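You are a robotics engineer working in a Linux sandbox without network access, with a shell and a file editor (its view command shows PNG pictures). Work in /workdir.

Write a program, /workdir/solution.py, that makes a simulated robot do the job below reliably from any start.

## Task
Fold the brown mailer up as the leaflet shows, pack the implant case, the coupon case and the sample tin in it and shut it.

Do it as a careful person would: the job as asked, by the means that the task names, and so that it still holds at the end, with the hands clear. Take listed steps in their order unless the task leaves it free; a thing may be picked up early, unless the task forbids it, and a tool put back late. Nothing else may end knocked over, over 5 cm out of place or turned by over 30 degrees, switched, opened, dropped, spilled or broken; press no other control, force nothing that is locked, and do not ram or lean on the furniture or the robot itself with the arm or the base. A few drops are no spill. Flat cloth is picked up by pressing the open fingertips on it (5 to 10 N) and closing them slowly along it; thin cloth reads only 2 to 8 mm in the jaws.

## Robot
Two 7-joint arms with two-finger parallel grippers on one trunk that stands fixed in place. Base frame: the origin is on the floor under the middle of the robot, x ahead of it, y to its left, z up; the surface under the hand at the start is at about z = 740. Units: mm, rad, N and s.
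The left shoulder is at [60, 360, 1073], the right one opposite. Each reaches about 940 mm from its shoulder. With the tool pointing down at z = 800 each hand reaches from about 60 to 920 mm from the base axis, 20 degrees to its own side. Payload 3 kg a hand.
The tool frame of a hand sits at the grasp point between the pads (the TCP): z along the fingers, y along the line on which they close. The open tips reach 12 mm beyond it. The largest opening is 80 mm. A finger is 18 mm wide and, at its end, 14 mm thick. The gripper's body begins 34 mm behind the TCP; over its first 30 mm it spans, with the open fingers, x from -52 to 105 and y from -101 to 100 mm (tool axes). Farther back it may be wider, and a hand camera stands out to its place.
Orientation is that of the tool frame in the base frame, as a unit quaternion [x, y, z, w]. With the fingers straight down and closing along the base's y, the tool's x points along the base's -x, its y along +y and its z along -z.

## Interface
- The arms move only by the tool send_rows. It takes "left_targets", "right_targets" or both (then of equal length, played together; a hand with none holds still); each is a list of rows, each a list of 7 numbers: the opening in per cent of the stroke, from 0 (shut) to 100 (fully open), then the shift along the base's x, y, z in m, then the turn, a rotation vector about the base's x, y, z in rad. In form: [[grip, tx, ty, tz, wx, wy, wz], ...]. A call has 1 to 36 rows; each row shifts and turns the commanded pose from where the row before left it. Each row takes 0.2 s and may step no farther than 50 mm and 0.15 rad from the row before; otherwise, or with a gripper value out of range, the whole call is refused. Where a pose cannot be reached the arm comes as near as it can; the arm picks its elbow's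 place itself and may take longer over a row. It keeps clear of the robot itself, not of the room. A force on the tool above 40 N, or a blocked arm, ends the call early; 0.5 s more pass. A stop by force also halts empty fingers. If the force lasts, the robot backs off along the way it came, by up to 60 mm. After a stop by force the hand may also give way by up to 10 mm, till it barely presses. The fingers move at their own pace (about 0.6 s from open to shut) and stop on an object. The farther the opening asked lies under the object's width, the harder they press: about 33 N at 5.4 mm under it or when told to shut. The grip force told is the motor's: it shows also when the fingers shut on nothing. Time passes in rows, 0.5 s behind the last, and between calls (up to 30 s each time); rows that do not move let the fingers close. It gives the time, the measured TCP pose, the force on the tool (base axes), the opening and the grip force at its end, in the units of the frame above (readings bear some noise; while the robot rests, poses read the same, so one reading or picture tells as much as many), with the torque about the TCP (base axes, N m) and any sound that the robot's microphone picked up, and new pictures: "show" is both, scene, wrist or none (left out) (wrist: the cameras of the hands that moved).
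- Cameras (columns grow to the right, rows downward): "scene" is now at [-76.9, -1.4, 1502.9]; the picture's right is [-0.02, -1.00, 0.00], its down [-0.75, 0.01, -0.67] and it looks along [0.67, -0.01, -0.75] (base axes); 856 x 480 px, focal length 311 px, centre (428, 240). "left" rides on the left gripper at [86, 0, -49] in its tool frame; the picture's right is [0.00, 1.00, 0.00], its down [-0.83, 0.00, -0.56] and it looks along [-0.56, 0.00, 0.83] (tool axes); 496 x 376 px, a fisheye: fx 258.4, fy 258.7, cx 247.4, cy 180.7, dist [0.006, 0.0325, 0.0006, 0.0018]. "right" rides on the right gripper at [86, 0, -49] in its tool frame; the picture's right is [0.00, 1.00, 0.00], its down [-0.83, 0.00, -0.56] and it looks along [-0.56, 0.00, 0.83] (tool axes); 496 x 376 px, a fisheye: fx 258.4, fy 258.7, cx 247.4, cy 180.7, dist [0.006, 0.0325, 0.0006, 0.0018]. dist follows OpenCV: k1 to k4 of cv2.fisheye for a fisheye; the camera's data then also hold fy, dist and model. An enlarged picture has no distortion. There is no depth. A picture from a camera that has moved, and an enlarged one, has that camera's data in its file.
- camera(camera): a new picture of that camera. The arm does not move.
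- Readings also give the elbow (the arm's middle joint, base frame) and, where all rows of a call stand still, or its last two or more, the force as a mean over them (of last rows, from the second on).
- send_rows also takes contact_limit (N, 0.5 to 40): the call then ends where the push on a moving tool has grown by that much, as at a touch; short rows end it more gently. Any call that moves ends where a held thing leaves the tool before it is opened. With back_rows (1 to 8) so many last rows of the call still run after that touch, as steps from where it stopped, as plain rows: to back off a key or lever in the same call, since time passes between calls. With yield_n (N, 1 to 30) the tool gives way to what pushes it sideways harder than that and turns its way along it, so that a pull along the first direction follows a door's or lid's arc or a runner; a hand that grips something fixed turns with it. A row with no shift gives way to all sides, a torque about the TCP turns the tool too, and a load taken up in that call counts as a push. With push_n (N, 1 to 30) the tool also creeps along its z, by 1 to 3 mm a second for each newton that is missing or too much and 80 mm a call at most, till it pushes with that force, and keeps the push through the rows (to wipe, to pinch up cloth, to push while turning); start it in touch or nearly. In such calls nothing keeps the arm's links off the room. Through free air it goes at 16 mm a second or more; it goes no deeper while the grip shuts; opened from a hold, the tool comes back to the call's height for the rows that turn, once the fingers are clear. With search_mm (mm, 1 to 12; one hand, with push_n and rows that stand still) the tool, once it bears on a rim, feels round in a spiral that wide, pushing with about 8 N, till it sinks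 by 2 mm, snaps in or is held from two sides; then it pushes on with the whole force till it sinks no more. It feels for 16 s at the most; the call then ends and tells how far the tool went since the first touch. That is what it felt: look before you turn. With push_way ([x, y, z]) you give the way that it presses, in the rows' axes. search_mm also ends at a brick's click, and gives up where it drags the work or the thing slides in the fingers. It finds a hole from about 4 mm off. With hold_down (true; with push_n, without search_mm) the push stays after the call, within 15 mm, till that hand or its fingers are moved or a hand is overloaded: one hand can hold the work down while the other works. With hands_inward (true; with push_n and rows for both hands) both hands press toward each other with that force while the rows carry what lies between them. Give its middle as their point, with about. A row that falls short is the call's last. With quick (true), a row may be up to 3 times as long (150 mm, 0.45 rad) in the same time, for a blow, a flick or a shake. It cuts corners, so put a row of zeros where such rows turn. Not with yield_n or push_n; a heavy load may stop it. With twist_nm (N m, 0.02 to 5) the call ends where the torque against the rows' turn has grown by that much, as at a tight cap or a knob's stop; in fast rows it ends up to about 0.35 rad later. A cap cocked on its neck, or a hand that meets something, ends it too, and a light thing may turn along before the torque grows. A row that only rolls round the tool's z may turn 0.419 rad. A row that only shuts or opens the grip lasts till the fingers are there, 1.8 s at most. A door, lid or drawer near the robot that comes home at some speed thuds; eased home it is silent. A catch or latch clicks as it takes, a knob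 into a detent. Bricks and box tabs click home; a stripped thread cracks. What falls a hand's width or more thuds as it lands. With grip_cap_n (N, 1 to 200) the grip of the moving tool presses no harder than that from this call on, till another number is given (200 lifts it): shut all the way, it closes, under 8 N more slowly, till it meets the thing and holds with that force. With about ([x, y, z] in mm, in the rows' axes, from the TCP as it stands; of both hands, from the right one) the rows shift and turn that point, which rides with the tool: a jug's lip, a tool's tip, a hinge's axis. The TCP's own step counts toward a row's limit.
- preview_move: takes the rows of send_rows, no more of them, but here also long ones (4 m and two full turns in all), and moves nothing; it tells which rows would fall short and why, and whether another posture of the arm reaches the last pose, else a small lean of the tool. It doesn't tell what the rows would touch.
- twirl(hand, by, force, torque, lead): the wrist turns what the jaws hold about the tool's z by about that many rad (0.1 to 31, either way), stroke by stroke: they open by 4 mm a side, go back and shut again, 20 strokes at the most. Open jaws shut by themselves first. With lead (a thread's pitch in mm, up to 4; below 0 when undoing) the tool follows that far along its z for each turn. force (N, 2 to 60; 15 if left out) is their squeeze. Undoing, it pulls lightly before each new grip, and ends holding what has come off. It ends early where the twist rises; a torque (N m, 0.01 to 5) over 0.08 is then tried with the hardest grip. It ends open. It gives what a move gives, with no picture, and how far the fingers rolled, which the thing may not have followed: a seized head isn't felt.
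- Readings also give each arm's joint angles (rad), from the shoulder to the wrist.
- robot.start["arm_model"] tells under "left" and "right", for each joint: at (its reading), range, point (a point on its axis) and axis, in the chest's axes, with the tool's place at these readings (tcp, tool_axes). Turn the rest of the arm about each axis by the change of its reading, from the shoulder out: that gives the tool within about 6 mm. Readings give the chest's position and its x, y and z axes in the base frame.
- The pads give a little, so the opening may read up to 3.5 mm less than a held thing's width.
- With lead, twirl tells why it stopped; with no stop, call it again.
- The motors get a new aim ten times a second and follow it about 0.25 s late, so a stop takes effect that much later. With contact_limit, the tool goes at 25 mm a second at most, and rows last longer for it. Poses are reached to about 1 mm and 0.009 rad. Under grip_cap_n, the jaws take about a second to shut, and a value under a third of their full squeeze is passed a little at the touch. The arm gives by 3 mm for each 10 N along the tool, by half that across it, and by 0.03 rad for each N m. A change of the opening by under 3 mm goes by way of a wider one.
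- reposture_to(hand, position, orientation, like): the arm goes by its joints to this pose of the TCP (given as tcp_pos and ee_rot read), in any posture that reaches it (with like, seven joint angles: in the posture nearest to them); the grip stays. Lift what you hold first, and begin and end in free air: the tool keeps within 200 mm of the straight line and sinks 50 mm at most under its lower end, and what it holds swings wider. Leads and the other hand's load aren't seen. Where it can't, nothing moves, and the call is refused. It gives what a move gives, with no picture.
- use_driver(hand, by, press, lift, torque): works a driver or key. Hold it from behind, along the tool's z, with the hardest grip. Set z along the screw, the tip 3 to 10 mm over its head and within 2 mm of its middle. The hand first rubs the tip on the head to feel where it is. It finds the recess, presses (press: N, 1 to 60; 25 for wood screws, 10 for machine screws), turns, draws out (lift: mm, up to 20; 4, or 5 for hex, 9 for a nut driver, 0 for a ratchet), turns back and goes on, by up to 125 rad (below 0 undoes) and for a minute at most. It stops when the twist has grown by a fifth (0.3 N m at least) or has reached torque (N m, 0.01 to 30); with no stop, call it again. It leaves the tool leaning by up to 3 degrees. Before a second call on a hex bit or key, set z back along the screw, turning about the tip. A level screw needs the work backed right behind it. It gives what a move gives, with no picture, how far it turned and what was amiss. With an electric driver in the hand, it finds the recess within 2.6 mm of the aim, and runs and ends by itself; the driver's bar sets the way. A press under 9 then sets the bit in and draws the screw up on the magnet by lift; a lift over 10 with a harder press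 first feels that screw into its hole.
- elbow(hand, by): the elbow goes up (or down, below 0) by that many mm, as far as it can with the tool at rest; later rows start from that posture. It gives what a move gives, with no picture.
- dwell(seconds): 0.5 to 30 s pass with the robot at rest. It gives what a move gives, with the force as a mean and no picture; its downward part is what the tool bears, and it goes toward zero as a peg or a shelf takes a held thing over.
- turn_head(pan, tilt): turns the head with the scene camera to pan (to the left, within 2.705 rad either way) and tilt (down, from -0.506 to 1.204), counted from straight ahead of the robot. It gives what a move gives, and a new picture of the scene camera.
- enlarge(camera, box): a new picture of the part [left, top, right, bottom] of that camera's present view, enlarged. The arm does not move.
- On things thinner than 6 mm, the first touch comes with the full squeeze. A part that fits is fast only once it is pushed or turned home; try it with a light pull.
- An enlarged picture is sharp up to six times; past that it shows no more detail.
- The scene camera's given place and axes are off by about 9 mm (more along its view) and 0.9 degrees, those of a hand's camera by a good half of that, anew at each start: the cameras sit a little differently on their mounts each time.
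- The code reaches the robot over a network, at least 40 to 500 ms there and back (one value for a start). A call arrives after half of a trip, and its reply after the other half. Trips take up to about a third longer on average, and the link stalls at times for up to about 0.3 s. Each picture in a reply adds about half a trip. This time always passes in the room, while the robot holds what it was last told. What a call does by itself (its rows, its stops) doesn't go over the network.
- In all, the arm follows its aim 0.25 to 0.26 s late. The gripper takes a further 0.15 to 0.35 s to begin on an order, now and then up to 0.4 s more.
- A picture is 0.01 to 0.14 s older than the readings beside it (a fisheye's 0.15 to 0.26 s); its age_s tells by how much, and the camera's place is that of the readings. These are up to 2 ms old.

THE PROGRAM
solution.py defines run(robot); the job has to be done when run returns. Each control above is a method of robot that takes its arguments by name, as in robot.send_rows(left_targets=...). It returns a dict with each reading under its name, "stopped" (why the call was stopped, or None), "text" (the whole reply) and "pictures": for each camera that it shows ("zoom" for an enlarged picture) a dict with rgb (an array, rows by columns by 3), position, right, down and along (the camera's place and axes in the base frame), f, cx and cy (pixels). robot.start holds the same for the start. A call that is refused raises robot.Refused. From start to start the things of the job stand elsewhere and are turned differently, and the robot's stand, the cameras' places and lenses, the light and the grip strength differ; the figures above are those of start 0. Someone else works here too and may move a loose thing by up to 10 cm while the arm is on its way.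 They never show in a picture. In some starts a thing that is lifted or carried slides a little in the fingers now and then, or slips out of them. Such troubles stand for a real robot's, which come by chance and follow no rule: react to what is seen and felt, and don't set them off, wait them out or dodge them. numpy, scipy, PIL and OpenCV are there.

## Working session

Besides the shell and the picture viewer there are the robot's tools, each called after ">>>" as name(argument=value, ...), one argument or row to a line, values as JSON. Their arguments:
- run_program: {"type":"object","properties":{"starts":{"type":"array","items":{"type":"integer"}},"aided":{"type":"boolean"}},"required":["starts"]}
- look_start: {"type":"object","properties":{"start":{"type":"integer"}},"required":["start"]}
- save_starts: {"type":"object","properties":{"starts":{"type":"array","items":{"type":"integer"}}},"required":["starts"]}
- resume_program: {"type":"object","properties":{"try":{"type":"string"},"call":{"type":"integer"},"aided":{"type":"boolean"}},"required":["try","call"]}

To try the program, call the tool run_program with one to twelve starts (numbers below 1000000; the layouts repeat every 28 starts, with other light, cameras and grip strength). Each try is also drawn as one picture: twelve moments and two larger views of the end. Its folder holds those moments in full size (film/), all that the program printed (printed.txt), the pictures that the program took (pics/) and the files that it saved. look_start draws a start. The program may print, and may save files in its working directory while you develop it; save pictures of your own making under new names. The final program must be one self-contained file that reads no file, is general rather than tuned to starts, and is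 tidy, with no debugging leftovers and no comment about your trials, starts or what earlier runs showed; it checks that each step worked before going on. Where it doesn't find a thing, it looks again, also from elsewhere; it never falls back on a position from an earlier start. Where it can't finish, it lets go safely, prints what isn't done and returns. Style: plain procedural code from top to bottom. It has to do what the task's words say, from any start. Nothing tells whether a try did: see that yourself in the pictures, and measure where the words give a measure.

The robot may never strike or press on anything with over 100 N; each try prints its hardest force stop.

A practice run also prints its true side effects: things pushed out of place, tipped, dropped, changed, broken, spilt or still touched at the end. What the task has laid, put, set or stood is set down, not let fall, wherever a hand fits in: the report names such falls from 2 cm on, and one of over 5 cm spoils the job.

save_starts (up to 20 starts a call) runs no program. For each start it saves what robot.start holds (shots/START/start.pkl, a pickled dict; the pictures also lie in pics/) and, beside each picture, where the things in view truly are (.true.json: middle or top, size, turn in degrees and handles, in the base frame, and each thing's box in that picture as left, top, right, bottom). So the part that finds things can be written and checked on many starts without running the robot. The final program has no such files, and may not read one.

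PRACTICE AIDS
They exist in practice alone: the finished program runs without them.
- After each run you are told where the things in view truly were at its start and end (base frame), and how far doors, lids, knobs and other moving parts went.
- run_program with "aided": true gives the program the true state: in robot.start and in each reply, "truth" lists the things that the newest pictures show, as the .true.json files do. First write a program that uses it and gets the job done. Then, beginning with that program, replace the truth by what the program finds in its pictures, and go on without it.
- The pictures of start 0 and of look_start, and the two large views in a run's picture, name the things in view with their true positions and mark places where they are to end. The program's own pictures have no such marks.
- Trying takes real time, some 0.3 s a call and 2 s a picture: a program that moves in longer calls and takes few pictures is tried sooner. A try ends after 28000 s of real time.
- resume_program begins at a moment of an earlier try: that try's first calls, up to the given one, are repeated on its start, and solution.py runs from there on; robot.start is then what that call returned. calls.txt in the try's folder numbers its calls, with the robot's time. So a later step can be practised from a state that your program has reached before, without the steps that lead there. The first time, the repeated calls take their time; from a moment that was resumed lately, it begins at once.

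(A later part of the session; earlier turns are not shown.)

```bash
cd /workdir; ls; ls dev
```

```text
dev
last.sh
mk.sh
mont.py
pics
rect.py
runs
shots
show.py
solution.py
start0
arm.py
card.py
e1.py
e10.py
e11.py
e12.py
e13.py
e14.py
e15.py
e16.py
e17.py
e18.py
e19.py
e2.py
e20.py
e21.py
e22.py
e23.py
e24.py
e25.py
e3.py
e4.py
e5.py
e6.py
e7.py
e8.py
e9.py
edge.py
geo.py
handview.py
lib0.py
lib1.py
rectall.py
steps.py
t_arm.py
```

```bash
cd /workdir; cat dev/lib0.py; cat dev/arm.py
```

```text
import numpy as np, cv2
from scipy.spatial.transform import Rotation as Rot, Slerp
np.set_printoptions(precision=1, suppress=True, linewidth=200)
S = {}
DOWN = Rot.from_quat([0, 1, 0, 0])
def A(*a): return np.array(a, float)
def begin(robot):
    S['robot'] = robot; S['r'] = robot.start
    S['grip'] = {h: min(100, max(0, robot.start[h + '_grip_width'] / 0.8)) for h in ('left', 'right')}
    for h in S['grip']:
        if S['grip'][h] < 6: S['grip'][h] = 0
def call(name, **kw):
    r = getattr(S['robot'], name)(**kw)
    S['n'] = S.get('n', 0) + 1
    if 'left_tcp_pos' in r: S['r'] = r
    return r
def pose(h):
    r = S['r']; return A(*r[h + '_tcp_pos']), Rot.from_quat(r[h + '_ee_rot'])
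def rep(tag='',hands='lr'):
    r = S['r']
    print('#%d %s t=%.1f' % (S.get('n',0), tag, r['clock']), *['| %s %s F%s w%.1f' % (h[0], A(*r[h + '_tcp_pos']), A(*r[h + '_contact_force']), r[h+'_grip_width']) for h in ('left', 'right') if h[0] in hands])
    for l in r['text'].split('\n'):
        if not any(l.startswith(k) for k in ('clock','left_','right_','chest','head pan','left joints','right joints')): print('    >', l[:110])
def play(paths, **kw):
    """paths: hand -> list of (p, R) one per row"""
    n = max(len(v) for v in paths.values())
    rows = {}
    for h, path in paths.items():
        p, R = pose(h); rr = []
        for i in range(n):
            w = path[min(i, len(path) - 1)]
            if len(w) > 2: S['grip'][h] = w[2]
            rr.append([float(S['grip'][h]), *((w[0] - p) / 1000).tolist(), *(w[1] * R.inv()).as_rotvec().tolist()])
            p, R = w[0], w[1]
        rows[h] = rr
    for i in range(0, n, 36):
        r = call('send_rows', **{h + '_targets': rr[i:i + 36] for h, rr in rows.items()}, **kw)
        if r['stopped']: break
    return r
def line(p0, R0, p1, R1, step=40, turn=0.13, n=None):
    w = (R1 * R0.inv()).as_rotvec()
    n = n or max(1, int(np.ceil(max(np.linalg.norm(p1 - p0) / step, np.linalg.norm(w) / turn))))
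    return [(p0 + (p1 - p0) * k / n, Rot.from_rotvec(w * k / n) * R0) for k in range(1, n + 1)]
def route(h, pts, step=40, turn=0.13):
    p, R = pose(h); out = []
    for w in pts:
        q, Q = w[0], (w[1] if w[1] is not None else R)
        seg = line(p, R, A(*q), Q, w[3] if len(w)>3 else step, turn)
        if len(w) > 2 and w[2] is not None: seg = [s + (w[2],) for s in seg]
        out += seg; p, R = A(*q), Q
    return out
def move(h, *pts, step=40, **kw):
    return play({h: route(h, pts, step)}, **kw)
def Rz(d): return Rot.from_euler('z', d, degrees=True)
def Rx(d): return Rot.from_euler('x', d, degrees=True)
def Ry(d): return Rot.from_euler('y', d, degrees=True)
def project(pic, P):
    d = np.atleast_2d(P) - A(*pic['position'])
    x, y, z = d @ A(*pic['right']), d @ A(*pic['down']), d @ A(*pic['along'])
    if pic.get('model') == 'fisheye':
        r = np.hypot(x, y) + 1e-9; t = np.arctan2(r, z); k = pic['dist']
        s = t * (1 + k[0] * t**2 + k[1] * t**4 + k[2] * t**6 + k[3] * t**8) / r
        return np.c_[pic['cx'] + pic['f'] * x * s, pic['cy'] + pic['fy'] * y * s]
    return np.c_[pic['cx'] + pic['f'] * x / z, pic['cy'] + pic.get('fy', pic['f']) * y / z]
def zoom_at(P, half=200, cam='scene'):
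    pic = S.get('scene') or S['robot'].start['pictures']['scene']
    c = project(pic, P)[0]
    w = half * pic['f'] / np.linalg.norm(A(*P) - pic['position']); h = w * 480 / 856
    return call('enlarge', camera=cam, box=[int(c[0] - w), int(c[1] - h), int(c[0] + w), int(c[1] + h)])
def angles(r):
    print('    angles:', {t['name'].replace('brown mailer ', ''): t['now'] for t in r.get('truth', []) if 'now' in t}, [(t['centre'], t['yaw'], t['tilt']) for t in r.get('truth', []) if t['name'] == 'brown mailer'])

def raw(h, rows, **kw):
    return call('send_rows', **{h+'_targets': [[S['grip'][h], *(np.array(w[:3])/1000).tolist(), *(list(w[3:]) or [0,0,0])] for w in rows]}, **kw)
ZT = 740.0
def set_box(r):
    t = [t for t in r['truth'] if t['name'] == 'brown mailer'][0]
    S['c'] = A(t['centre'][0], t['centre'][1], ZT); S['Rb'] = Rz(t['yaw'])
def B(u, v, z): return S['c'] + S['Rb'].apply([u, v, z])
def Bv(u, v, z): return S['Rb'].apply([u, v, z])
def inB(p): return S['Rb'].inv().apply(A(*p) - S['c'])
def tool(cam, lean=0, toward=0):
    """camera side at azimuth cam (box frame), body leaning toward azimuth toward"""
    t = np.radians(toward)
    return S['Rb'] * Rot.from_rotvec(np.radians(lean) * A(-np.sin(t), np.cos(t), 0)) * Rz(cam - 180) * DOWN
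def at(P, R, local): return A(*P) - R.apply(local)
def repb(tag='', hands='lr'):
    r = S['r']
    print('#%d %s t=%.1f' % (S.get('n',0), tag, r['clock']), *['| %s %s F%s w%.1f' % (h[0], inB(A(*r[h + '_tcp_pos'])+pose(h)[1].apply([0,0,12])), S['Rb'].inv().apply(r[h + '_contact_force']), r[h+'_grip_width']) for h in ('left', 'right') if h[0] in hands])
    for l in r['text'].split('\n'):
        if not any(l.startswith(k) for k in ('clock','left_','right_','chest','head pan','left joints','right joints','stops so far')): print('    >', l[:130])
def look(half=200, P=(0,0,30)):
    r = zoom_at(B(*P), half)
    print('    ang:', {t['name'].replace('brown mailer ', ''): t['now'] for t in r.get('truth', []) if abs(t.get('now',0))>0.4}, [(t['centre'], t['yaw'], t['tilt']) for t in r.get('truth', []) if t['name'] == 'brown mailer'])
    return r
def force(h): return S['Rb'].inv().apply(S['r'][h+'_contact_force'])
def resume(robot):
    begin(robot)
    r=call('camera',camera='scene'); S['scene']=r['pictures']['scene']; set_box(r)
def mean(h,n=8):
    raw(h,[[0,0,0]]*n); return force(h)
SHORT={'front wall':'F','back wall':'B','lid':'Lid','tuck flap':'T','left front ear':'eLF','right front ear':'eRF','left back ear':'eLB','right back ear':'eRB','left outer wall':'oL','right outer wall':'oR','left wall top':'tL','right wall top':'tR','left inner wall':'iL','right inner wall':'iR','left lid wing':'wL','right lid wing':'wR'}
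def look(half=200, P=(0,0,30), tag='', setbox=False):
    r = zoom_at(B(*P), half)
    T = r.get('truth', [])
    print('    %s #%d ang:' % (tag, S['n']), ' '.join('%s=%.0f' % (SHORT.get(t['name'].replace('brown mailer ', ''), t['name']), t['now']) for t in T if abs(t.get('now',0))>0.6), *['box %s yaw %.0f tilt %s' % (inB(t['centre']), t['yaw'], t['tilt']) for t in T if t['name'] == 'brown mailer'])
    if setbox: set_box(r)
    return r
def tip(P, R, local=(0,0,12.3)): return at(B(*P), R, local)
def touch(h, n=22):
    raw(h, [[0,0,-1]]*n, contact_limit=2)
def hold(h, N=25):
    touch(h); raw(h, [[0,0,0]]*6, push_n=N, hold_down=True, push_way=[0,0,-1])
def arc_rows(out, L, degs):
    th = np.radians(degs); o = A(*out, 0)
    return [Bv(*(o*L*(np.cos(b)-np.cos(a)) + A(0,0,L*(np.sin(b)-np.sin(a))))) for a,b in zip(th,th[1:])]
def load(h, out, N):
    way = Bv(-out[0], -out[1], 0).tolist()
    for i in range(4):
        raw(h, [[0,0,0]]*6, push_n=N, push_way=way); f = force(h)[:2] @ A(*out)
        if f > 0.75*N: break
    return way
def touch(h, N=3, **kw):
    for i in range(4):
        raw(h, [[0,0,0]]*5, push_n=N, push_way=[0,0,-1], **kw)
        if force(h)[2] > 0.6*N: return
    print('no touch')
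def hold(h, N=25):
    touch(h); touch(h, N, hold_down=True)
def edge_lift(h, out, L, gap, degs=(0,10,19,27,35), over=(2.5,5,6.5,7,7)):
    o = A(*out, 0); th = np.radians(degs)
    pts = [o*(-gap-over[0])*k for k in (0,0.4,0.8,1,1)] + [o*(-gap - w + L*(np.cos(t)-1)) + A(0,0,L*np.sin(t)) for t, w in zip(th[1:], over[1:])]
    return raw(h, [Bv(*(b-a)) for a, b in zip(pts, pts[1:])])
SIDE = {'left': 1, 'right': -1}
def other(h): return 'left' if h == 'right' else 'right'
def rodrigues(a, t):
    K = np.array([[0, -a[2], a[1]], [a[2], 0, -a[0]], [-a[1], a[0], 0]])
    return np.eye(3) + np.sin(t) * K + (1 - np.cos(t)) * K @ K
def arm_setup(start):
    S['arm'] = {}
    C, c = np.array(start['chest axes']).T, A(*start['chest position'])
    for h, m in start['arm_model'].items():
        if h not in SIDE: continue
        ax = np.array(m['axis']) @ C.T
        S['arm'][h] = dict(at=A(*m['at']), lim=np.array(m['range']), pt=np.array(m['point']) @ C.T + c, ax=ax / np.linalg.norm(ax, axis=1)[:, None],
                           tcp=C @ A(*m['tcp']) + c, R=C @ np.array(m['tool_axes']).T)
def fk(h, q):
    m = S['arm'][h]; R, t = np.eye(3), np.zeros(3); pts, axes = [], []
    for p, a, d in zip(m['pt'], m['ax'], q - m['at']):
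        pts.append(R @ p + t); axes.append(R @ a)
        Q = rodrigues(a, d); t = t + R @ (p - Q @ p); R = R @ Q
    return np.array(pts), np.array(axes), R @ m['tcp'] + t, R @ m['R']
def swivel(h, pts):
    d = pts[4] - pts[0]; d /= np.linalg.norm(d)
    out = np.cross([0, 0, 1], d); out /= np.linalg.norm(out); up = np.cross(d, out)
    e = pts[3] - pts[0]
    return np.arctan2(SIDE[h] * e @ out, e @ up)
def ik(h, p, R, q, tilt=None, n=40):
    lim = S['arm'][h]['lim']; M = R.as_matrix(); q = q.copy()
    for _ in range(n):
        pts, axes, t, T = fk(h, q)
        e = np.r_[(p - t) / 300, Rot.from_matrix(M @ T.T).as_rotvec()]
        J = np.vstack([np.cross(axes, t - pts).T / 300, axes.T])
        if tilt is not None:
            s = swivel(h, pts)
            g = [(swivel(h, fk(h, q + 1e-4 * np.eye(7)[i])[0]) - s) / 1e-4 if i < 4 else 0 for i in range(7)]
            J, e = np.vstack([J, g]), np.r_[e, tilt - s]
        if np.abs(e).max() < 1e-3: return q
        dq = J.T @ np.linalg.solve(J @ J.T + 1e-3 * np.eye(len(e)), e)
        q = np.clip(q + dq / max(1, np.abs(dq).max() / 0.5), lim[:, 0], lim[:, 1])
    return None
def margin(h, q):
    lim = S['arm'][h]['lim']; return np.minimum(q - lim[:, 0], lim[:, 1] - q)
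def posture(h, p, R, tilts=(15, 5, 25, 35, -5)):
    best = None
    for k, tilt in enumerate(tilts):
        for q7 in (-2.4, -0.8, 0.8):
            q = ik(h, p, R, A(0.2, 0.3, 0.2, 2.0, 0, 1.0, q7), np.radians(tilt))
            if q is None: continue
            cost = 0.1 * k + np.sum(np.maximum(0, 0.5 - margin(h, q)) ** 2) * 4 + 0.05 * (q[0] ** 2 + q[2] ** 2)
            if best is None or cost < best[0]: best = cost, q
    return None if best is None else best[1]
def spheres(h, q):
    pts, axes, t, T = fk(h, q); z = T[:, 2]
    seg = [(pts[1], pts[3], 65), (pts[3], pts[4], 62), (pts[4], t - 207 * z, 58), (t - 250 * z, t - 130 * z, 52)]
    return [(a + (b - a) * s, r) for a, b, r in seg for s in np.linspace(0, 1, 8)]
def gap(ql, qr):
    a, b = spheres('left', ql), spheres('right', qr)
    return min(np.linalg.norm(p - q) - r - s for p, r in a for q, s in b)
def joints(h): return A(*S['r'][h + '_joint angles'])
def goto(h, p, R, grip=None):
    if 'arm' not in S: arm_setup(S['robot'].start if 'arm_model' in S['robot'].start else ARM0)
    q = posture(h, p, R)
    if grip is not None and grip != S['grip'][h]:
        S['grip'][h] = grip; raw(h, [[0, 0, 0]])
    r = call('reposture_to', hand=h, position=[float(x) for x in p], orientation=R.as_quat().tolist(), like=q.tolist())
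    if np.abs(joints(h) - q).max() > 0.3: print('   posture differs', h, q, joints(h))
    return r
ARM0 = {'arm_model': {'left': {'at': [0.1302, 0.07208, 0.07906, 1.95547, -0.00628, 1.11422, 0.21223], 'range': [[-2.86234, 2.86234], [-1.72788, 1.72788], [-2.86234, 2.86234], [0.10472, 3.03687], [-2.86234, 2.86234], [-0.57596, 3.12414], [-3.64774, 2.07694]], 'point': [[60.0, 360.0, 0.0], [60.0, 360.0, 0.0], [82.6, 357.0, 315.2], [163.1, 339.9, 309.3], [535.7, 260.3, 214.0], [535.7, 260.3, 214.0], [621.7, 241.8, 107.0]], 'axis': [[0.0, 0.0, -1.0], [0.1298, 0.9915, 0.0], [-0.0714, 0.0094, -0.9974], [0.2076, 0.9782, -0.0057], [-0.8775, 0.1888, 0.4409], [0.2104, 0.9776, 0.0], [0.0, 0.0, 1.0]], 'slides': [False, False, False, False, False, False, False], 'tcp': [621.7, 241.8, 7.0], 'tool_axes': [[-1.0, -0.0004, 0.0], [-0.0004, 1.0, 0.0], [0.0, 0.0, -1.0]]}, 'right': {'at': [0.08988, -0.07086, 0.07679, 2.39267, 0.0075, 0.81961, 0.16092], 'range': [[-2.86234, 2.86234], [-1.72788, 1.72788], [-2.86234, 2.86234], [0.10472, 3.03687], [-2.86234, 2.86234], [-0.57596, 3.12414], [-3.64774, 2.07694]], 'point': [[60.0, -360.0, 0.0], [60.0, -360.0, 0.0], [37.7, -362.0, 315.2], [118.9, -348.3, 321.0], [451.4, -293.6, 119.2], [451.4, -293.6, 119.2], [538.2, -279.5, 12.2]], 'axis': [[0.0, 0.0, 1.0], [-0.0897, 0.996, 0.0], [-0.0705, -0.0063, 0.9975], [-0.1656, 0.9862, -0.0054], [0.7214, 0.1174, -0.6825], [-0.1606, 0.987, 0.0], [0.0, 0.0, -1.0]], 'slides': [False, False, False, False, False, False, False], 'tcp': [538.2, -279.5, -87.8], 'tool_axes': [[-1.0, -0.0003, 0.0], [-0.0003, 1.0, 0.0], [0.0, 0.0, -1.0]]}}, 'chest axes': [[1.0, 0.0004, 0.0], [-0.0004, 1.0, 0.0], [0.0, 0.0, 1.0]], 'chest position': [-0.1, 0.1, 1073.0]}
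```

```bash
cd /workdir; cat dev/card.py dev/lib1.py dev/geo.py
```

```text
def mirror(poly): return [(-u, v) for u, v in poly][::-1]
def rect(u0, u1, v0, v1): return [(u0, v0), (u1, v0), (u1, v1), (u0, v1)]
def make_panels():
    P = {'base': (None, None, None, rect(-93.5, 93.5, -51.5, 51.5)),
         'F': ('base', (0, -51.5), (-1, 0), rect(-90, 90, -120.5, -51.5)),
         'B': ('base', (0, 51.5), (1, 0), rect(-90, 90, 51.5, 120.5)),
         'Lid': ('B', (0, 120.5), (1, 0), rect(-82, 82, 120.5, 220)),
         'T': ('Lid', (0, 220), (1, 0), [(-76.7, 220), (76.7, 220), (76.7, 262), (74, 272), (67, 279.3), (57, 282), (-57, 282), (-67, 279.3), (-74, 272), (-76.7, 262)])}
    ear = [(90, 54), (137.4, 54), (137.4, 103), (113, 117), (90, 118)]
    for s, n in ((1, 'R'), (-1, 'L')):
        m = (lambda p: p) if s > 0 else mirror
        P['e' + n + 'B'] = ('B', (s * 90, 0), (0, -s), m(ear))
        P['e' + n + 'F'] = ('F', (s * 90, 0), (0, -s), m([(u, -v) for u, v in ear][::-1]))
        P['o' + n] = ('base', (s * 93.5, 0), (0, -s), m(rect(93.5, 162.5, -52.5, 52.5)))
        P['t' + n] = ('o' + n, (s * 162.5, 0), (0, -s), m(rect(162.5, 169.3, -50, 50)))
        P['i' + n] = ('t' + n, (s * 169.3, 0), (0, -s), m([(169.3, -48.3), (236, -45.5), (236, 45.5), (169.3, 48.3)]))
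        P['w' + n] = ('Lid', (s * 82, 0), (0, -s), m([(82, 122), (100, 125), (116, 133), (131, 146), (142.3, 163), (142.3, 192), (82, 212.5)]))
    return P
PANELS = make_panels()
def frames(ang):
    """panel -> (R, t): flat point (u, v, z) -> box frame"""
    out = {}
    for n, (parent, p, a, _) in PANELS.items():
        if parent is None: out[n] = np.eye(3), np.zeros(3); continue
        Q = rodrigues(A(*a, 0), np.radians(ang.get(n, 0))); p = A(*p, 1.5); R, t = out[parent]
        out[n] = R @ Q, t + R @ (p - Q @ p)
    return out
def on(n, u, v, ang, z=1.5):
    R, t = frames(ang)[n]; return R @ A(u, v, z) + t
def aim(h):
    return S.setdefault('aim', {}).get(h) or pose(h)
def sync(h):
    p, R = pose(h); F = A(*S['r'][h + '_contact_force'])
    if np.linalg.norm(F) < 2: F = 0 * F
    z = R.apply([0, 0, 1])
    S.setdefault('aim', {})[h] = (p - 0.15 * F - 0.15 * z * (F @ z), R)
def play(paths, **kw):
    n = max(len(v) for v in paths.values()); rows = {}
    for h, path in paths.items():
        p, R = aim(h); rows[h] = []
        for i in range(n):
            w = path[min(i, len(path) - 1)]
            if len(w) > 2 and w[2] is not None: S['grip'][h] = w[2]
            rows[h].append([float(S['grip'][h]), *((w[0] - p) / 1000).tolist(), *(w[1] * R.inv()).as_rotvec().tolist()])
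            p, R = w[0], w[1]
        S['aim'][h] = (p, R)
    for i in range(0, n, 36):
        r = call('send_rows', **{h + '_targets': rr[i:i + 36] for h, rr in rows.items()}, **kw)
        if r['stopped']: break
    for h in paths:
        if r['stopped'] or 'push_n' in kw or 'yield_n' in kw or np.linalg.norm(pose(h)[0] - aim(h)[0]) > 12: sync(h)
    if r['stopped'] and 'contact_limit' not in kw or 'out of reach' in r['text']: repb('TROUBLE')
    return r
def route(h, pts, step=40, turn=0.13):
    p, R = aim(h); out = []
    for w in pts:
        q, Q = w[0], (w[1] if w[1] is not None else R)
        seg = line(p, R, A(*q), Q, w[3] if len(w) > 3 else step, turn)
        if len(w) > 2 and w[2] is not None: seg = [s + (w[2],) for s in seg]
        out += seg; p, R = A(*q), Q
    return out
def raw(h, rows, **kw):
    p, R = aim(h); path = []
    for w in rows: p = p + A(*w[:3]); path.append((p, R))
    return play({h: path}, **kw)
def grip(h, g, n=3, **kw):
    S['grip'][h] = g; return raw(h, [[0, 0, 0]] * n, **kw)
def rise(h, z):
    p, R = aim(h)
    if p[2] < ZT + z: move(h, (A(p[0], p[1], ZT + z), R), step=30)
_goto = goto
def goto(h, p, R, grip=None):
    r = _goto(h, p, R, grip); S.setdefault('aim', {})[h] = (A(*p), R); return r
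def home(h, z=260):
    rise(h, z); goto(h, A(430, SIDE[h] * 400, ZT + z + 20), DOWN)
def truth(name):
    return [t for t in S['T'] if t['name'] == name][0]
def see(tag='', half=260, P=(0, 40, 40), setbox=True):
    r = look(half, P, tag, setbox and True); S['T'] = r['truth']
    S.setdefault('ang', {}).update({SHORT.get(t['name'].replace('brown mailer ', '')): t['now'] for t in r['truth'] if 'now' in t})
def set_box(r):
    T = [t for t in r['truth'] if t['name'] == 'brown mailer']
    if T: t = T[0]; S['c'] = A(t['centre'][0], t['centre'][1], ZT); S['Rb'] = Rz(t['yaw'])
def holder(h, P, R, N, g=0, z=120):
    goto(h, tip((P[0], P[1], z), R), R, g); move(h, (tip((P[0], P[1], 13), R), R), step=25); hold(h, N)
def shift_item(h, name, to):
    t = truth(name); R = Rz((t['yaw'] + 90) % 180 - 90) * DOWN; p = A(*t['centre'][:2], ZT + 18)
    goto(h, p + (0, 0, 90), R, 100); move(h, (p, R), step=20); grip(h, 0)
    move(h, (p + (0, 0, 30), R), (A(*to, ZT + 48), R), (A(*to, ZT + 19), R, None, 10)); grip(h, 100); rise(h, 130)
def hold_for(h, N): hold(h, N)
exec(open('/workdir/dev/lib0.py').read()); exec(open('/workdir/dev/arm.py').read()); exec(open('/workdir/dev/card.py').read())
S['c']=A(0,0,0); S['Rb']=Rz(0)
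def _samples(poly):
    poly=np.array(poly,float); pts=[]
    for a,b in zip(poly,np.roll(poly,-1,0)):
        n=int(np.linalg.norm(b-a)/2.5)+1; pts+=[a+(b-a)*k/n for k in range(n)]
    lo,hi=poly.min(0),poly.max(0)
    pts+=[(u,v) for u in np.arange(lo[0],hi[0],5) for v in np.arange(lo[1],hi[1],5) if cv2.pointPolygonTest(poly.astype(np.float32),(float(u),float(v)),False)>0]
    return np.c_[np.array(pts),np.full(len(pts),1.5)]
SAMP={n:_samples(p[3]) for n,p in PANELS.items()}
def sd_box(P,lo,hi):
    c=(A(*lo)+A(*hi))/2; d=np.abs(P-c)-(A(*hi)-A(*lo))/2
    return np.linalg.norm(np.maximum(d,0),axis=1)+np.minimum(d.max(1),0)
def sd_seg(P,a,b,r):
    a,b=A(*a),A(*b); s=np.clip((P-a)@(b-a)/max((b-a)@(b-a),1e-9),0,1); return np.linalg.norm(P-a-s[:,None]*(b-a),axis=1)-r
def sd_cyl(P,z0,z1,r):
    d=np.c_[np.hypot(P[:,0],P[:,1])-r,np.abs(P[:,2]-(z0+z1)/2)-abs(z1-z0)/2]
    return np.linalg.norm(np.maximum(d,0),axis=1)+np.minimum(d.max(1),0)
def hand_sd(P,w):
    Q=P.copy(); Q[:,1]=np.abs(Q[:,1])-w/2
    return {'tip':sd_box(Q,(-9,0,-8),(9,14,12.3)),
            'finger':np.minimum(sd_box(Q,(-9.5,2,-22),(9.5,20,-8)),sd_box(Q,(-10.5,0,-36),(10.5,26,-22))),
            'body':np.minimum(sd_box(P,(-23,-101,-70),(23,101,-34)),sd_box(P,(-31,-101,-103),(31,101,-70))),
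            'bb':sd_box(P,(-52,-22,-88),(-20,22,-42)),
            'cam':np.minimum(sd_seg(P,(88,0,-54),(88,0,-54),22),sd_seg(P,(88,0,-60),(35,0,-105),7)),
            'wrist':sd_cyl(P,-260,-108,52)}
def hand_pts(w):
    g=np.mgrid[-60:116:4,-104:105:4,-262:16:4].reshape(3,-1).T.astype(float)
    d=np.min(list(hand_sd(g,w).values()),0); return g[(d<=0)&(d>-4.1)]
_HP={}
def clear(p,R,w,ang,thr=6,skip=()):
    """p,R: tcp pose in box frame"""
    out=[]; F=frames(ang); M=R.as_matrix()
    for n,P in SAMP.items():
        L=((P@F[n][0].T+F[n][1])-p)@M
        for part,d in hand_sd(L,w).items():
            if d.min()-1.5<thr and (part,n) not in skip: out.append('%s-%s %.0f'%(part,n,d.min()-1.5))
    k=round(w/4)*4
    if k not in _HP: _HP[k]=hand_pts(k)
    H=_HP[k]; z=(H@M.T+p)[:,2]; zb=z[H[:,2]<-30].min()
    if zb<thr+4: out.append('table %.0f'%zb)
    return ', '.join(out)
def apart(p1,R1,w1,p2,R2,w2):
    k=round(w1/4)*4
    if k not in _HP: _HP[k]=hand_pts(k)
    L=(R1.apply(_HP[k])+p1-p2)@R2.as_matrix(); D=hand_sd(L,w2); n=min(D,key=lambda n:D[n].min())
    return '%s %.0f'%(n,D[n].min())
```

```bash
cd /workdir; cat dev/steps.py dev/e25.py; cat mk.sh last.sh mont.py
```

```text
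def flap_up(h, az, hinge, L, side, final=112, lean=15):
    """friction-lift the flap whose hinge lies `hinge` from the middle toward azimuth az"""
    o = A(np.cos(np.radians(az)), np.sin(np.radians(az))); s = A(-o[1], o[0]) * side
    def W(r, z, l=0):
        R = tool(az, l, az); return tip((*(o * (hinge + r) + s), z), R), R
    goto(h, *W(L + 16, 100), 0); move(h, W(L + 16, 8), step=25); touch(h, 2)
    edge_lift(h, o, L, inB(pose(h)[0])[:2] @ o - hinge - L - 9); repb('lift')
    move(h, W(L + 20, 36), W(L + 20, 8), step=15); see('stage1', 200, (*(o * hinge), 20))
    k = L / 62
    move(h, W(L + 16, 4), W(L + 7, 4), W(L + 1, 16 * k), W(L - 7 * k, 27 * k), W(40 * k, 38 * k, lean / 2), W(11, 42 * k, lean),
         W(10.5 + 44 * k * np.cos(np.radians(final)), 44 * k * np.sin(np.radians(final)), lean), step=6); repb('in')
    move(h, W(L, 48, lean), W(L, 130, 0), step=20); see('stage2', 200, (*(o * hinge), 20))
def pinch_wall(h, v, sgn, ang, L, cam, u=0, z=34):
    """pinch an upright-ish wall whose hinge is at v and that leans toward sgn*v"""
    R = tool(cam); d = sgn * max(0, L * np.cos(np.radians(ang)) - 22)
    goto(h, tip((u, v + d, 130), R), R, 100)
    move(h, (tip((u, v + d, z), R), R, 100, 25), (tip((u, v, z), R), R, 60, 4), (tip((u, v, z), R), R, 0)); grip(h, 0); repb('pinch')
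def carry_over(h, top=156):
    p, R = aim(h); off = inB(p) - A(0, 220, 1.5)
    def P(b, l, extra=0):
        q = on('Lid', 0, 220, {'B': b, 'Lid': l}); d = q - A(0, 51.5, 1.5)
        return (B(*(q + off + extra * d / np.linalg.norm(d))), R)
    def go(*pts):
        play({h: [P(*w) for w in pts]}); repb(str(pts[-1])); look(260, (0, 80, 80))
    go(*[(b, 0, 1.5) for b in range(4, 41, 4)])
    go(*[(b, 0, 1.5) for b in range(44, 77, 4)])
    go(*[(b, 0, 1) for b in range(72, 23, -6)])
    go((30, -10), (36, -20), (42, -28), (50, -36), (60, -45))
    go(*[(b, -45 - (b - 60) * 0.3) for b in range(66, 121, 6)])
    go(*[(b, -45 - (b - 60) * 0.3) for b in range(126, top + 1, 6)])
    go(*[(b, -40) for b in (150, 140, 130, 120, 110, 100, 90)])
    grip(h, 60, 4); raw(h, [[0, 0, 15]] * 4); see('free')
def both(paths, **kw): return play(paths, **kw)
def cage(c1, yaw1=-90):
    c0, Rb0 = S['c'].copy(), S['Rb']; yaw0 = Rb0.as_euler('xyz', degrees=True)[2]; d = 1 if yaw0 > yaw1 else -1
    def W(h, c, z):
        s = -SIDE[h]; R = tool(0 if s > 0 else 180); return tip((s * (146.4 + c), -s * d * (66.5 + c), z), R), R
    for h in SIDE: goto(h, *W(h, 8, 100), 0)
    play({h: route(h, [W(h, 8, 6)], 25) for h in SIDE})
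    for h in SIDE: touch(h, 2)
    repb('down'); z = {h: aim(h)[0][2] - ZT - 12.3 + 0.9 for h in SIDE}; print(z)
    play({h: route(h, [W(h, 1, z[h])], 3) for h in SIDE}); repb('caged')
    n = int(max(abs(yaw1 - yaw0) / 3, np.linalg.norm(c1 - c0) / 8)) + 1; P = {h: [] for h in SIDE}
    for k in range(1, n + 1):
        S['c'] = c0 + (c1 - c0) * k / n; S['Rb'] = Rz(yaw0 + (yaw1 - yaw0) * k / n)
        for h in SIDE: P[h].append(W(h, 2, z[h]))
    play(P); repb('moved')
    play({h: route(h, [W(h, 5, z[h]), W(h, 5, 100)], 25) for h in SIDE})
def azv(az): return A(np.cos(np.radians(az)), np.sin(np.radians(az)), 0)
UP = A(0, 0, 1)
def lean_on(h, o, N):
    way = Bv(*-o).tolist()
    for i in range(6):
        raw(h, [[0, 0, 0]] * 5, push_n=N, push_way=way)
        if force(h) @ o > 0.7 * N: break
    repb('load'); return way
def pry(h, az, hinge, L, side, N=5, top=80):
    o = azv(az); s = A(-o[1], o[0], 0) * side; R = tool(az + 180)
    goto(h, tip(o * (hinge + L + 16) + s + UP * 100, R), R, 0); move(h, (tip(o * (hinge + L + 14) + s + UP * 6, R), R), step=25); settle(h, 0.8)
    repb('low'); way = lean_on(h, o, N)
    p, R = aim(h); E0 = inB(p + R.apply([9, 0, 10.3]))
    def W(z, lam, over=0):
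        R = tool(az + 180, lam, az)
        return tip(E0 + o * (np.sqrt(L * L - z * z) - L - over) + UP * z, R, (9, 0, 10.3)), R
    play({h: [W(z, l) for z, l in ((3, 3), (7, 7), (12, 11), (18, 12), (25, 12), (32, 12), (40, 12))]}, push_n=N, push_way=way); repb('lift')
    E0 = E0 + o * (o @ (inB(aim(h)[0]) - inB(W(40, 12)[0])))
    play({h: [W(z, 12, min(3, (z - 40) / 7)) for z in range(50, top + 1, 10)] + [W(top - 5, 12, -5), W(top - 10, 8, -20), W(top, 3, -40)]}); repb('pried')
    see('', 260, (0, 120, 40))
def pad(az, cam, lean, w):
    R = tool(cam, lean, az); s = np.sign(R.apply([0, 1, 0]) @ Bv(*azv(az)))
    return R, s
def tipz(h): p, R = pose(h); return (p + R.apply([0, 0, 12.3]))[2] - ZT
def cage(c1, yaw1=-90):
    c0, Rb0 = S['c'].copy(), S['Rb']; yaw0 = Rb0.as_euler('xyz', degrees=True)[2]; d = 1 if yaw0 > yaw1 else -1
    def W(h, c, z):
        s = -SIDE[h]; R = tool(0 if s > 0 else 180); return tip((s * (146.4 + c), -s * d * (66.5 + c), z), R), R
    for h in SIDE: goto(h, *W(h, 8, 100), 0)
    play({h: route(h, [W(h, 8, 8)], 25) for h in SIDE})
    z = {h: 2.0 for h in SIDE}
    def level(c):
        for i in range(3):
            play({h: route(h, [W(h, c, z[h])], 2) for h in SIDE})
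            e = {h: 1.4 - tipz(h) for h in SIDE}
            if max(map(abs, e.values())) < 0.35: break
            for h in SIDE: z[h] += 0.8 * e[h]
        repb('level')
    level(8); level(2)
    n = int(max(abs(yaw1 - yaw0) / 1.5, np.linalg.norm(c1 - c0) / 4)) + 1; P = {h: [] for h in SIDE}
    for k in range(1, n + 1):
        S['c'] = c0 + (c1 - c0) * k / n; S['Rb'] = Rz(yaw0 + (yaw1 - yaw0) * k / n)
        for h in SIDE: P[h].append(W(h, 2, z[h]))
        if k % 12 == 0 or k == n:
            play(P); repb('moved'); P = {h: [] for h in SIDE}
            for h in SIDE: z[h] += 0.7 * (1.4 - tipz(h))
    play({h: route(h, [W(h, 3, z[h] + 6), W(h, 5, 100)], 25) for h in SIDE})
def settle(h, z):
    for i in range(5):
        e = z - tipz(h)
        if abs(e) < 0.3: break
        n = int(abs(e) / 1.5) + 1; raw(h, [[0, 0, 0.9 * e / n]] * n)
def padpose(P, az, cam, lam, d, w=80):
    R, s = pad(az, cam, lam, w); return tip(A(*P), R, (0, s * w / 2, 12.3 - d)), R
def seesaw(edge, u=-25):
    ve = inB(A(edge, S['c'][1], ZT))[1]; print('edge v', ve)
    def Wa(lean, tilt, z=0):
        R, s = pad(-90, 0, lean, 80); t = np.radians(tilt); r = ve + 111
        return tip((u, ve - r * np.cos(t), 3 + z - r * np.sin(t)), R, (0, s * 54, 12.3)), R
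    goto('left', *padpose((u, 288, 120), 90, 180, 12, 0), 100); goto('right', *Wa(16, 0, 100), 100)
    play({'left': route('left', [padpose((u, 290, 12), 90, 180, 12, 0)], 20), 'right': route('right', [Wa(16, 0, 5)], 20)})
    play({'right': [Wa(16, t) for t in (-4, 0, 3, 6, 9, 12, 14)]}); repb('pressed'); see('', 260, (0, 80, 40), False)
    move('left', padpose((u, 281, 12), 90, 180, 12, 0), padpose((u, 273, 12), 90, 180, 12, 0), step=2.5); repb('in'); see('', 260, (0, 80, 40), False)
    play({'right': [Wa(l, t) for l, t in ((12, 13), (8, 10), (5, 7), (2, 3), (0, 0), (-1.5, -3))]}); repb('rocked'); see('', 260, (0, 80, 40), False)
    touch('right', 20, hold_down=True); repb('held'); see('', 260, (0, 80, 40), True)
    p, R = aim('left'); s = pad(90, 180, 12, 80)[1]; E = inB(p + R.apply([0, s * 40, 12.3 - 20])); print('edge', E)
    H = A(0, 51.5, 1.5); r = np.hypot(*(E - H)[1:]); t0 = np.degrees(np.arctan2(*(E - H)[:0:-1]))
    def P(t):
        q = r - min(4, (t - t0) * 0.25); return H + A(u, q * np.cos(np.radians(t)), q * np.sin(np.radians(t)))
    play({'left': [padpose(P(t), 90, 180, 12, 20) for t in np.arange(t0 + 2, 30, 2.5)]}); repb('30'); see('', 260, (0, 120, 60), False)
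    play({'left': [padpose(P(t), 90, 180, 12 * (65 - t) / 35, 20) for t in np.arange(30, 66, 5)]}); repb('65'); see('', 260, (0, 80, 100), False)
    move('left', padpose(P(45) + (0, 8, 0), 90, 180, 0, 20), padpose(P(30) + (0, 12, 10), 90, 180, 0, 0), padpose(P(30) + (0, 12, 80), 90, 180, 0, 0), step=15); see('free', 260, (0, 80, 100))
def run(robot):
    begin(robot); set_box(robot.start); S['T']=robot.start['truth']
    cage(A(345+72,50,ZT))
    home('left',140); home('right',140); see('after')
    seesaw(345)
#!/bin/sh
cat dev/lib0.py dev/arm.py dev/card.py dev/lib1.py dev/steps.py dev/$1.py > solution.py
d=$(ls -d runs/* | sort -t/ -k2 -n | tail -1); echo $d; cut -c1-${1:-260} $d/printed.txt
import sys,glob
from PIL import Image, ImageDraw
# usage: mont.py run cols scale n1 n2 ...   (numbers of pics, or 'all', or 'film')
run=sorted(glob.glob(f'runs/{int(sys.argv[1]):03d}_*'))[0]
cols=int(sys.argv[2]); sc=float(sys.argv[3]); fs=[]
for a in sys.argv[4:]:
    if a=='all': fs+=[f for f in sorted(glob.glob(run+'/pics/*.png')) if '/000_' not in f]
    elif a=='film': fs+=sorted(glob.glob(run+'/film/*.png'))
    elif '-' in a:
        lo,hi=map(int,a.split('-')); fs+=[f for f in sorted(glob.glob(run+'/pics/*.png'),key=lambda f:int(f.split('/')[-1].split('_')[0])) if lo<=int(f.split('/')[-1].split('_')[0])<=hi]
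    elif a.isdigit(): fs+=sorted(glob.glob(run+f'/pics/{int(a):03d}_*.png'))
    else: fs+=sorted(glob.glob(run+'/'+a))
ims=[Image.open(f).convert('RGB') for f in fs]
w=int(max(i.width for i in ims)*sc); h=int(max(i.height for i in ims)*sc)
W=Image.new('RGB',(w*cols,h*((len(ims)+cols-1)//cols)))
for k,(f,m) in enumerate(zip(fs,ims)):
    s=min(w/m.width,h/m.height); m=m.resize((int(m.width*s),int(m.height*s)),Image.LANCZOS)
    ImageDraw.Draw(m).text((3,3),f.split('/')[-1],fill=(255,255,0))
    W.paste(m,(w*(k%cols),h*(k//cols)))
W.save('pics/m.png'); print(W.size,len(ims))
```

```bash
cd /workdir; ./last.sh; ls runs/040_start13 runs/040_start13/pics runs/040_start13/film; cat runs/040_start13/calls.txt | cut -c1-150; python mont.py 40 3 0.6 all; ls pics
```

```text
runs/040_start13
#7 level t=11.3 | l [-155.4  -74.5    1.8] F[ 0.2  0.2 -0.3] w0.2 | r [154.6  74.8   1.8] F[-0.2 -0.3 -0.5] w0.0
#10 level t=14.6 | l [-148.7  -67.9    0.4] F[ 0.9 -0.3  0.8] w0.2 | r [148.   68.8   2.5] F[0.6 1.1 0. ] w0.0
#11 moved t=17.6 | l [-148.1  -69.1    1.7] F[-2.1 -1.4 -1. ] w0.2 | r [149.6  68.5   0.8] F[1.8 1.2 0.4] w0.0
#12 moved t=20.4 | l [-148.5  -68.4    2.7] F[-2.8 -1.7 -0.9] w0.2 | r [148.4  69.2   1.2] F[ 3.1  2.  -1.2] w0.0
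    after #18 ang: eLF=1 eRB=1 box [0. 8. 2.] yaw -92 tilt 0
edge v -79.95126616152766
#24 pressed t=43.5 | l [-25.4 251.6  19.7] F[ 0.6  0.1 -0.4] w80.0 | r [-25.7 -58.1  12.7] F[-1.7 -0.6  3.9] w79.6
     #25 ang: F=-4 eLF=1 B=-1 box [ 0. -1. 11.] yaw -92 tilt 5
#26 in t=45.9 | l [-25.3 234.1  20.9] F[ 0.  -1.  -0.5] w80.0 | r [-25.4 -58.2  12.3] F[-1.5  0.4  3.2] w79.6
     #27 ang: F=-5 eLF=1 B=-2 box [ 0. -1. 12.] yaw -91 tilt 6
#28 rocked t=47.8 | l [-25.5 234.   20.8] F[ 0.  -0.4 -0.3] w80.0 | r [-24.3 -56.9   4.7] F[ 1.2 -0.2  1.3] w79.8
     #29 ang: T=1 Lid=4 eLF=1 B=5 box [ 2.  -0.9  2. ] yaw -91 tilt 0
#30 held t=49.6 | l [-25.3 233.8  21. ] F[-0.3  0.7  0.5] w80.1 | r [-24.6 -56.2   3.1] F[ 6.5 -3.6 20.8] w79.2
     #31 ang: T=1 Lid=4 eLF=1 B=5 box [ 1. -1.  1.] yaw -91 tilt 0
edge [-21.2 278.5  31.6]
#32 30 t=52.2 | l [-25.4 201.9 101.2] F[-1.   0.7 -0.7] w80.1 | r [-26.8 -54.7   3.1] F[ 4.9 -4.1 21. ] w79.3
     #33 ang: T=4 Lid=12 eLF=1 B=20 box [0. 0. 1.] yaw -91 tilt 0
#34 65 t=54.6 | l [-26.6 107.1 186.6] F[ 0.6  0.8 -0.4] w79.9 | r [-26.9 -54.6   3.1] F[ 6.3 -2.9 20.4] w79.3
     #35 ang: T=4 eLF=1 Lid=11 B=57 box [0. 0. 1.] yaw -91 tilt 0
    free #37 ang: eLF=1 B=20 T=1 box [0. 0. 1.] yaw -91 tilt 0
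runs/040_start13:
calls.txt
film
film.png
pics
printed.txt
solution.py

runs/040_start13/film:
00_0s.png
01_6s.png
02_11s.png
03_18s.png
04_23s.png
05_30s.png
06_30s.png
07_37s.png
08_44s.png
09_50s.png
10_55s.png
11_58s.png

runs/040_start13/pics:
000_left.json
000_left.png
000_right.json
000_right.png
000_scene.json
000_scene.png
023_zoom.json
023_zoom.png
032_zoom.json
032_zoom.png
034_zoom.json
034_zoom.png
036_zoom.json
036_zoom.png
039_zoom.json
039_zoom.png
041_zoom.json
041_zoom.png
043_zoom.json
043_zoom.png
046_zoom.json
046_zoom.png
1 1.3 s send_rows
2 4.3 s reposture_to
3 5.8 s send_rows
4 7.8 s reposture_to
5 9.2 s send_rows
6 10.4 s send_rows
7 11.3 s send_rows
8 12.9 s send_rows
9 13.7 s send_rows
10 14.6 s send_rows
11 17.6 s send_rows
12 20.4 s send_rows
13 22.4 s send_rows
14 23.2 s send_rows
15 26.4 s reposture_to
16 27.3 s send_rows
17 30.4 s reposture_to
18 30.5 s enlarge
19 32.0 s send_rows
20 35.1 s reposture_to
21 36.7 s send_rows
22 39.6 s reposture_to
23 41.4 s send_rows
24 43.5 s send_rows
25 43.6 s enlarge
26 45.9 s send_rows
27 46.0 s enlarge
28 47.8 s send_rows
29 47.9 s enlarge
30 49.6 s send_rows
31 49.7 s enlarge
32 52.2 s send_rows
33 52.3 s enlarge
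34 54.6 s send_rows
35 54.7 s enlarge
36 58.2 s send_rows
37 58.3 s enlarge
(1539, 864) 8
m.png
```

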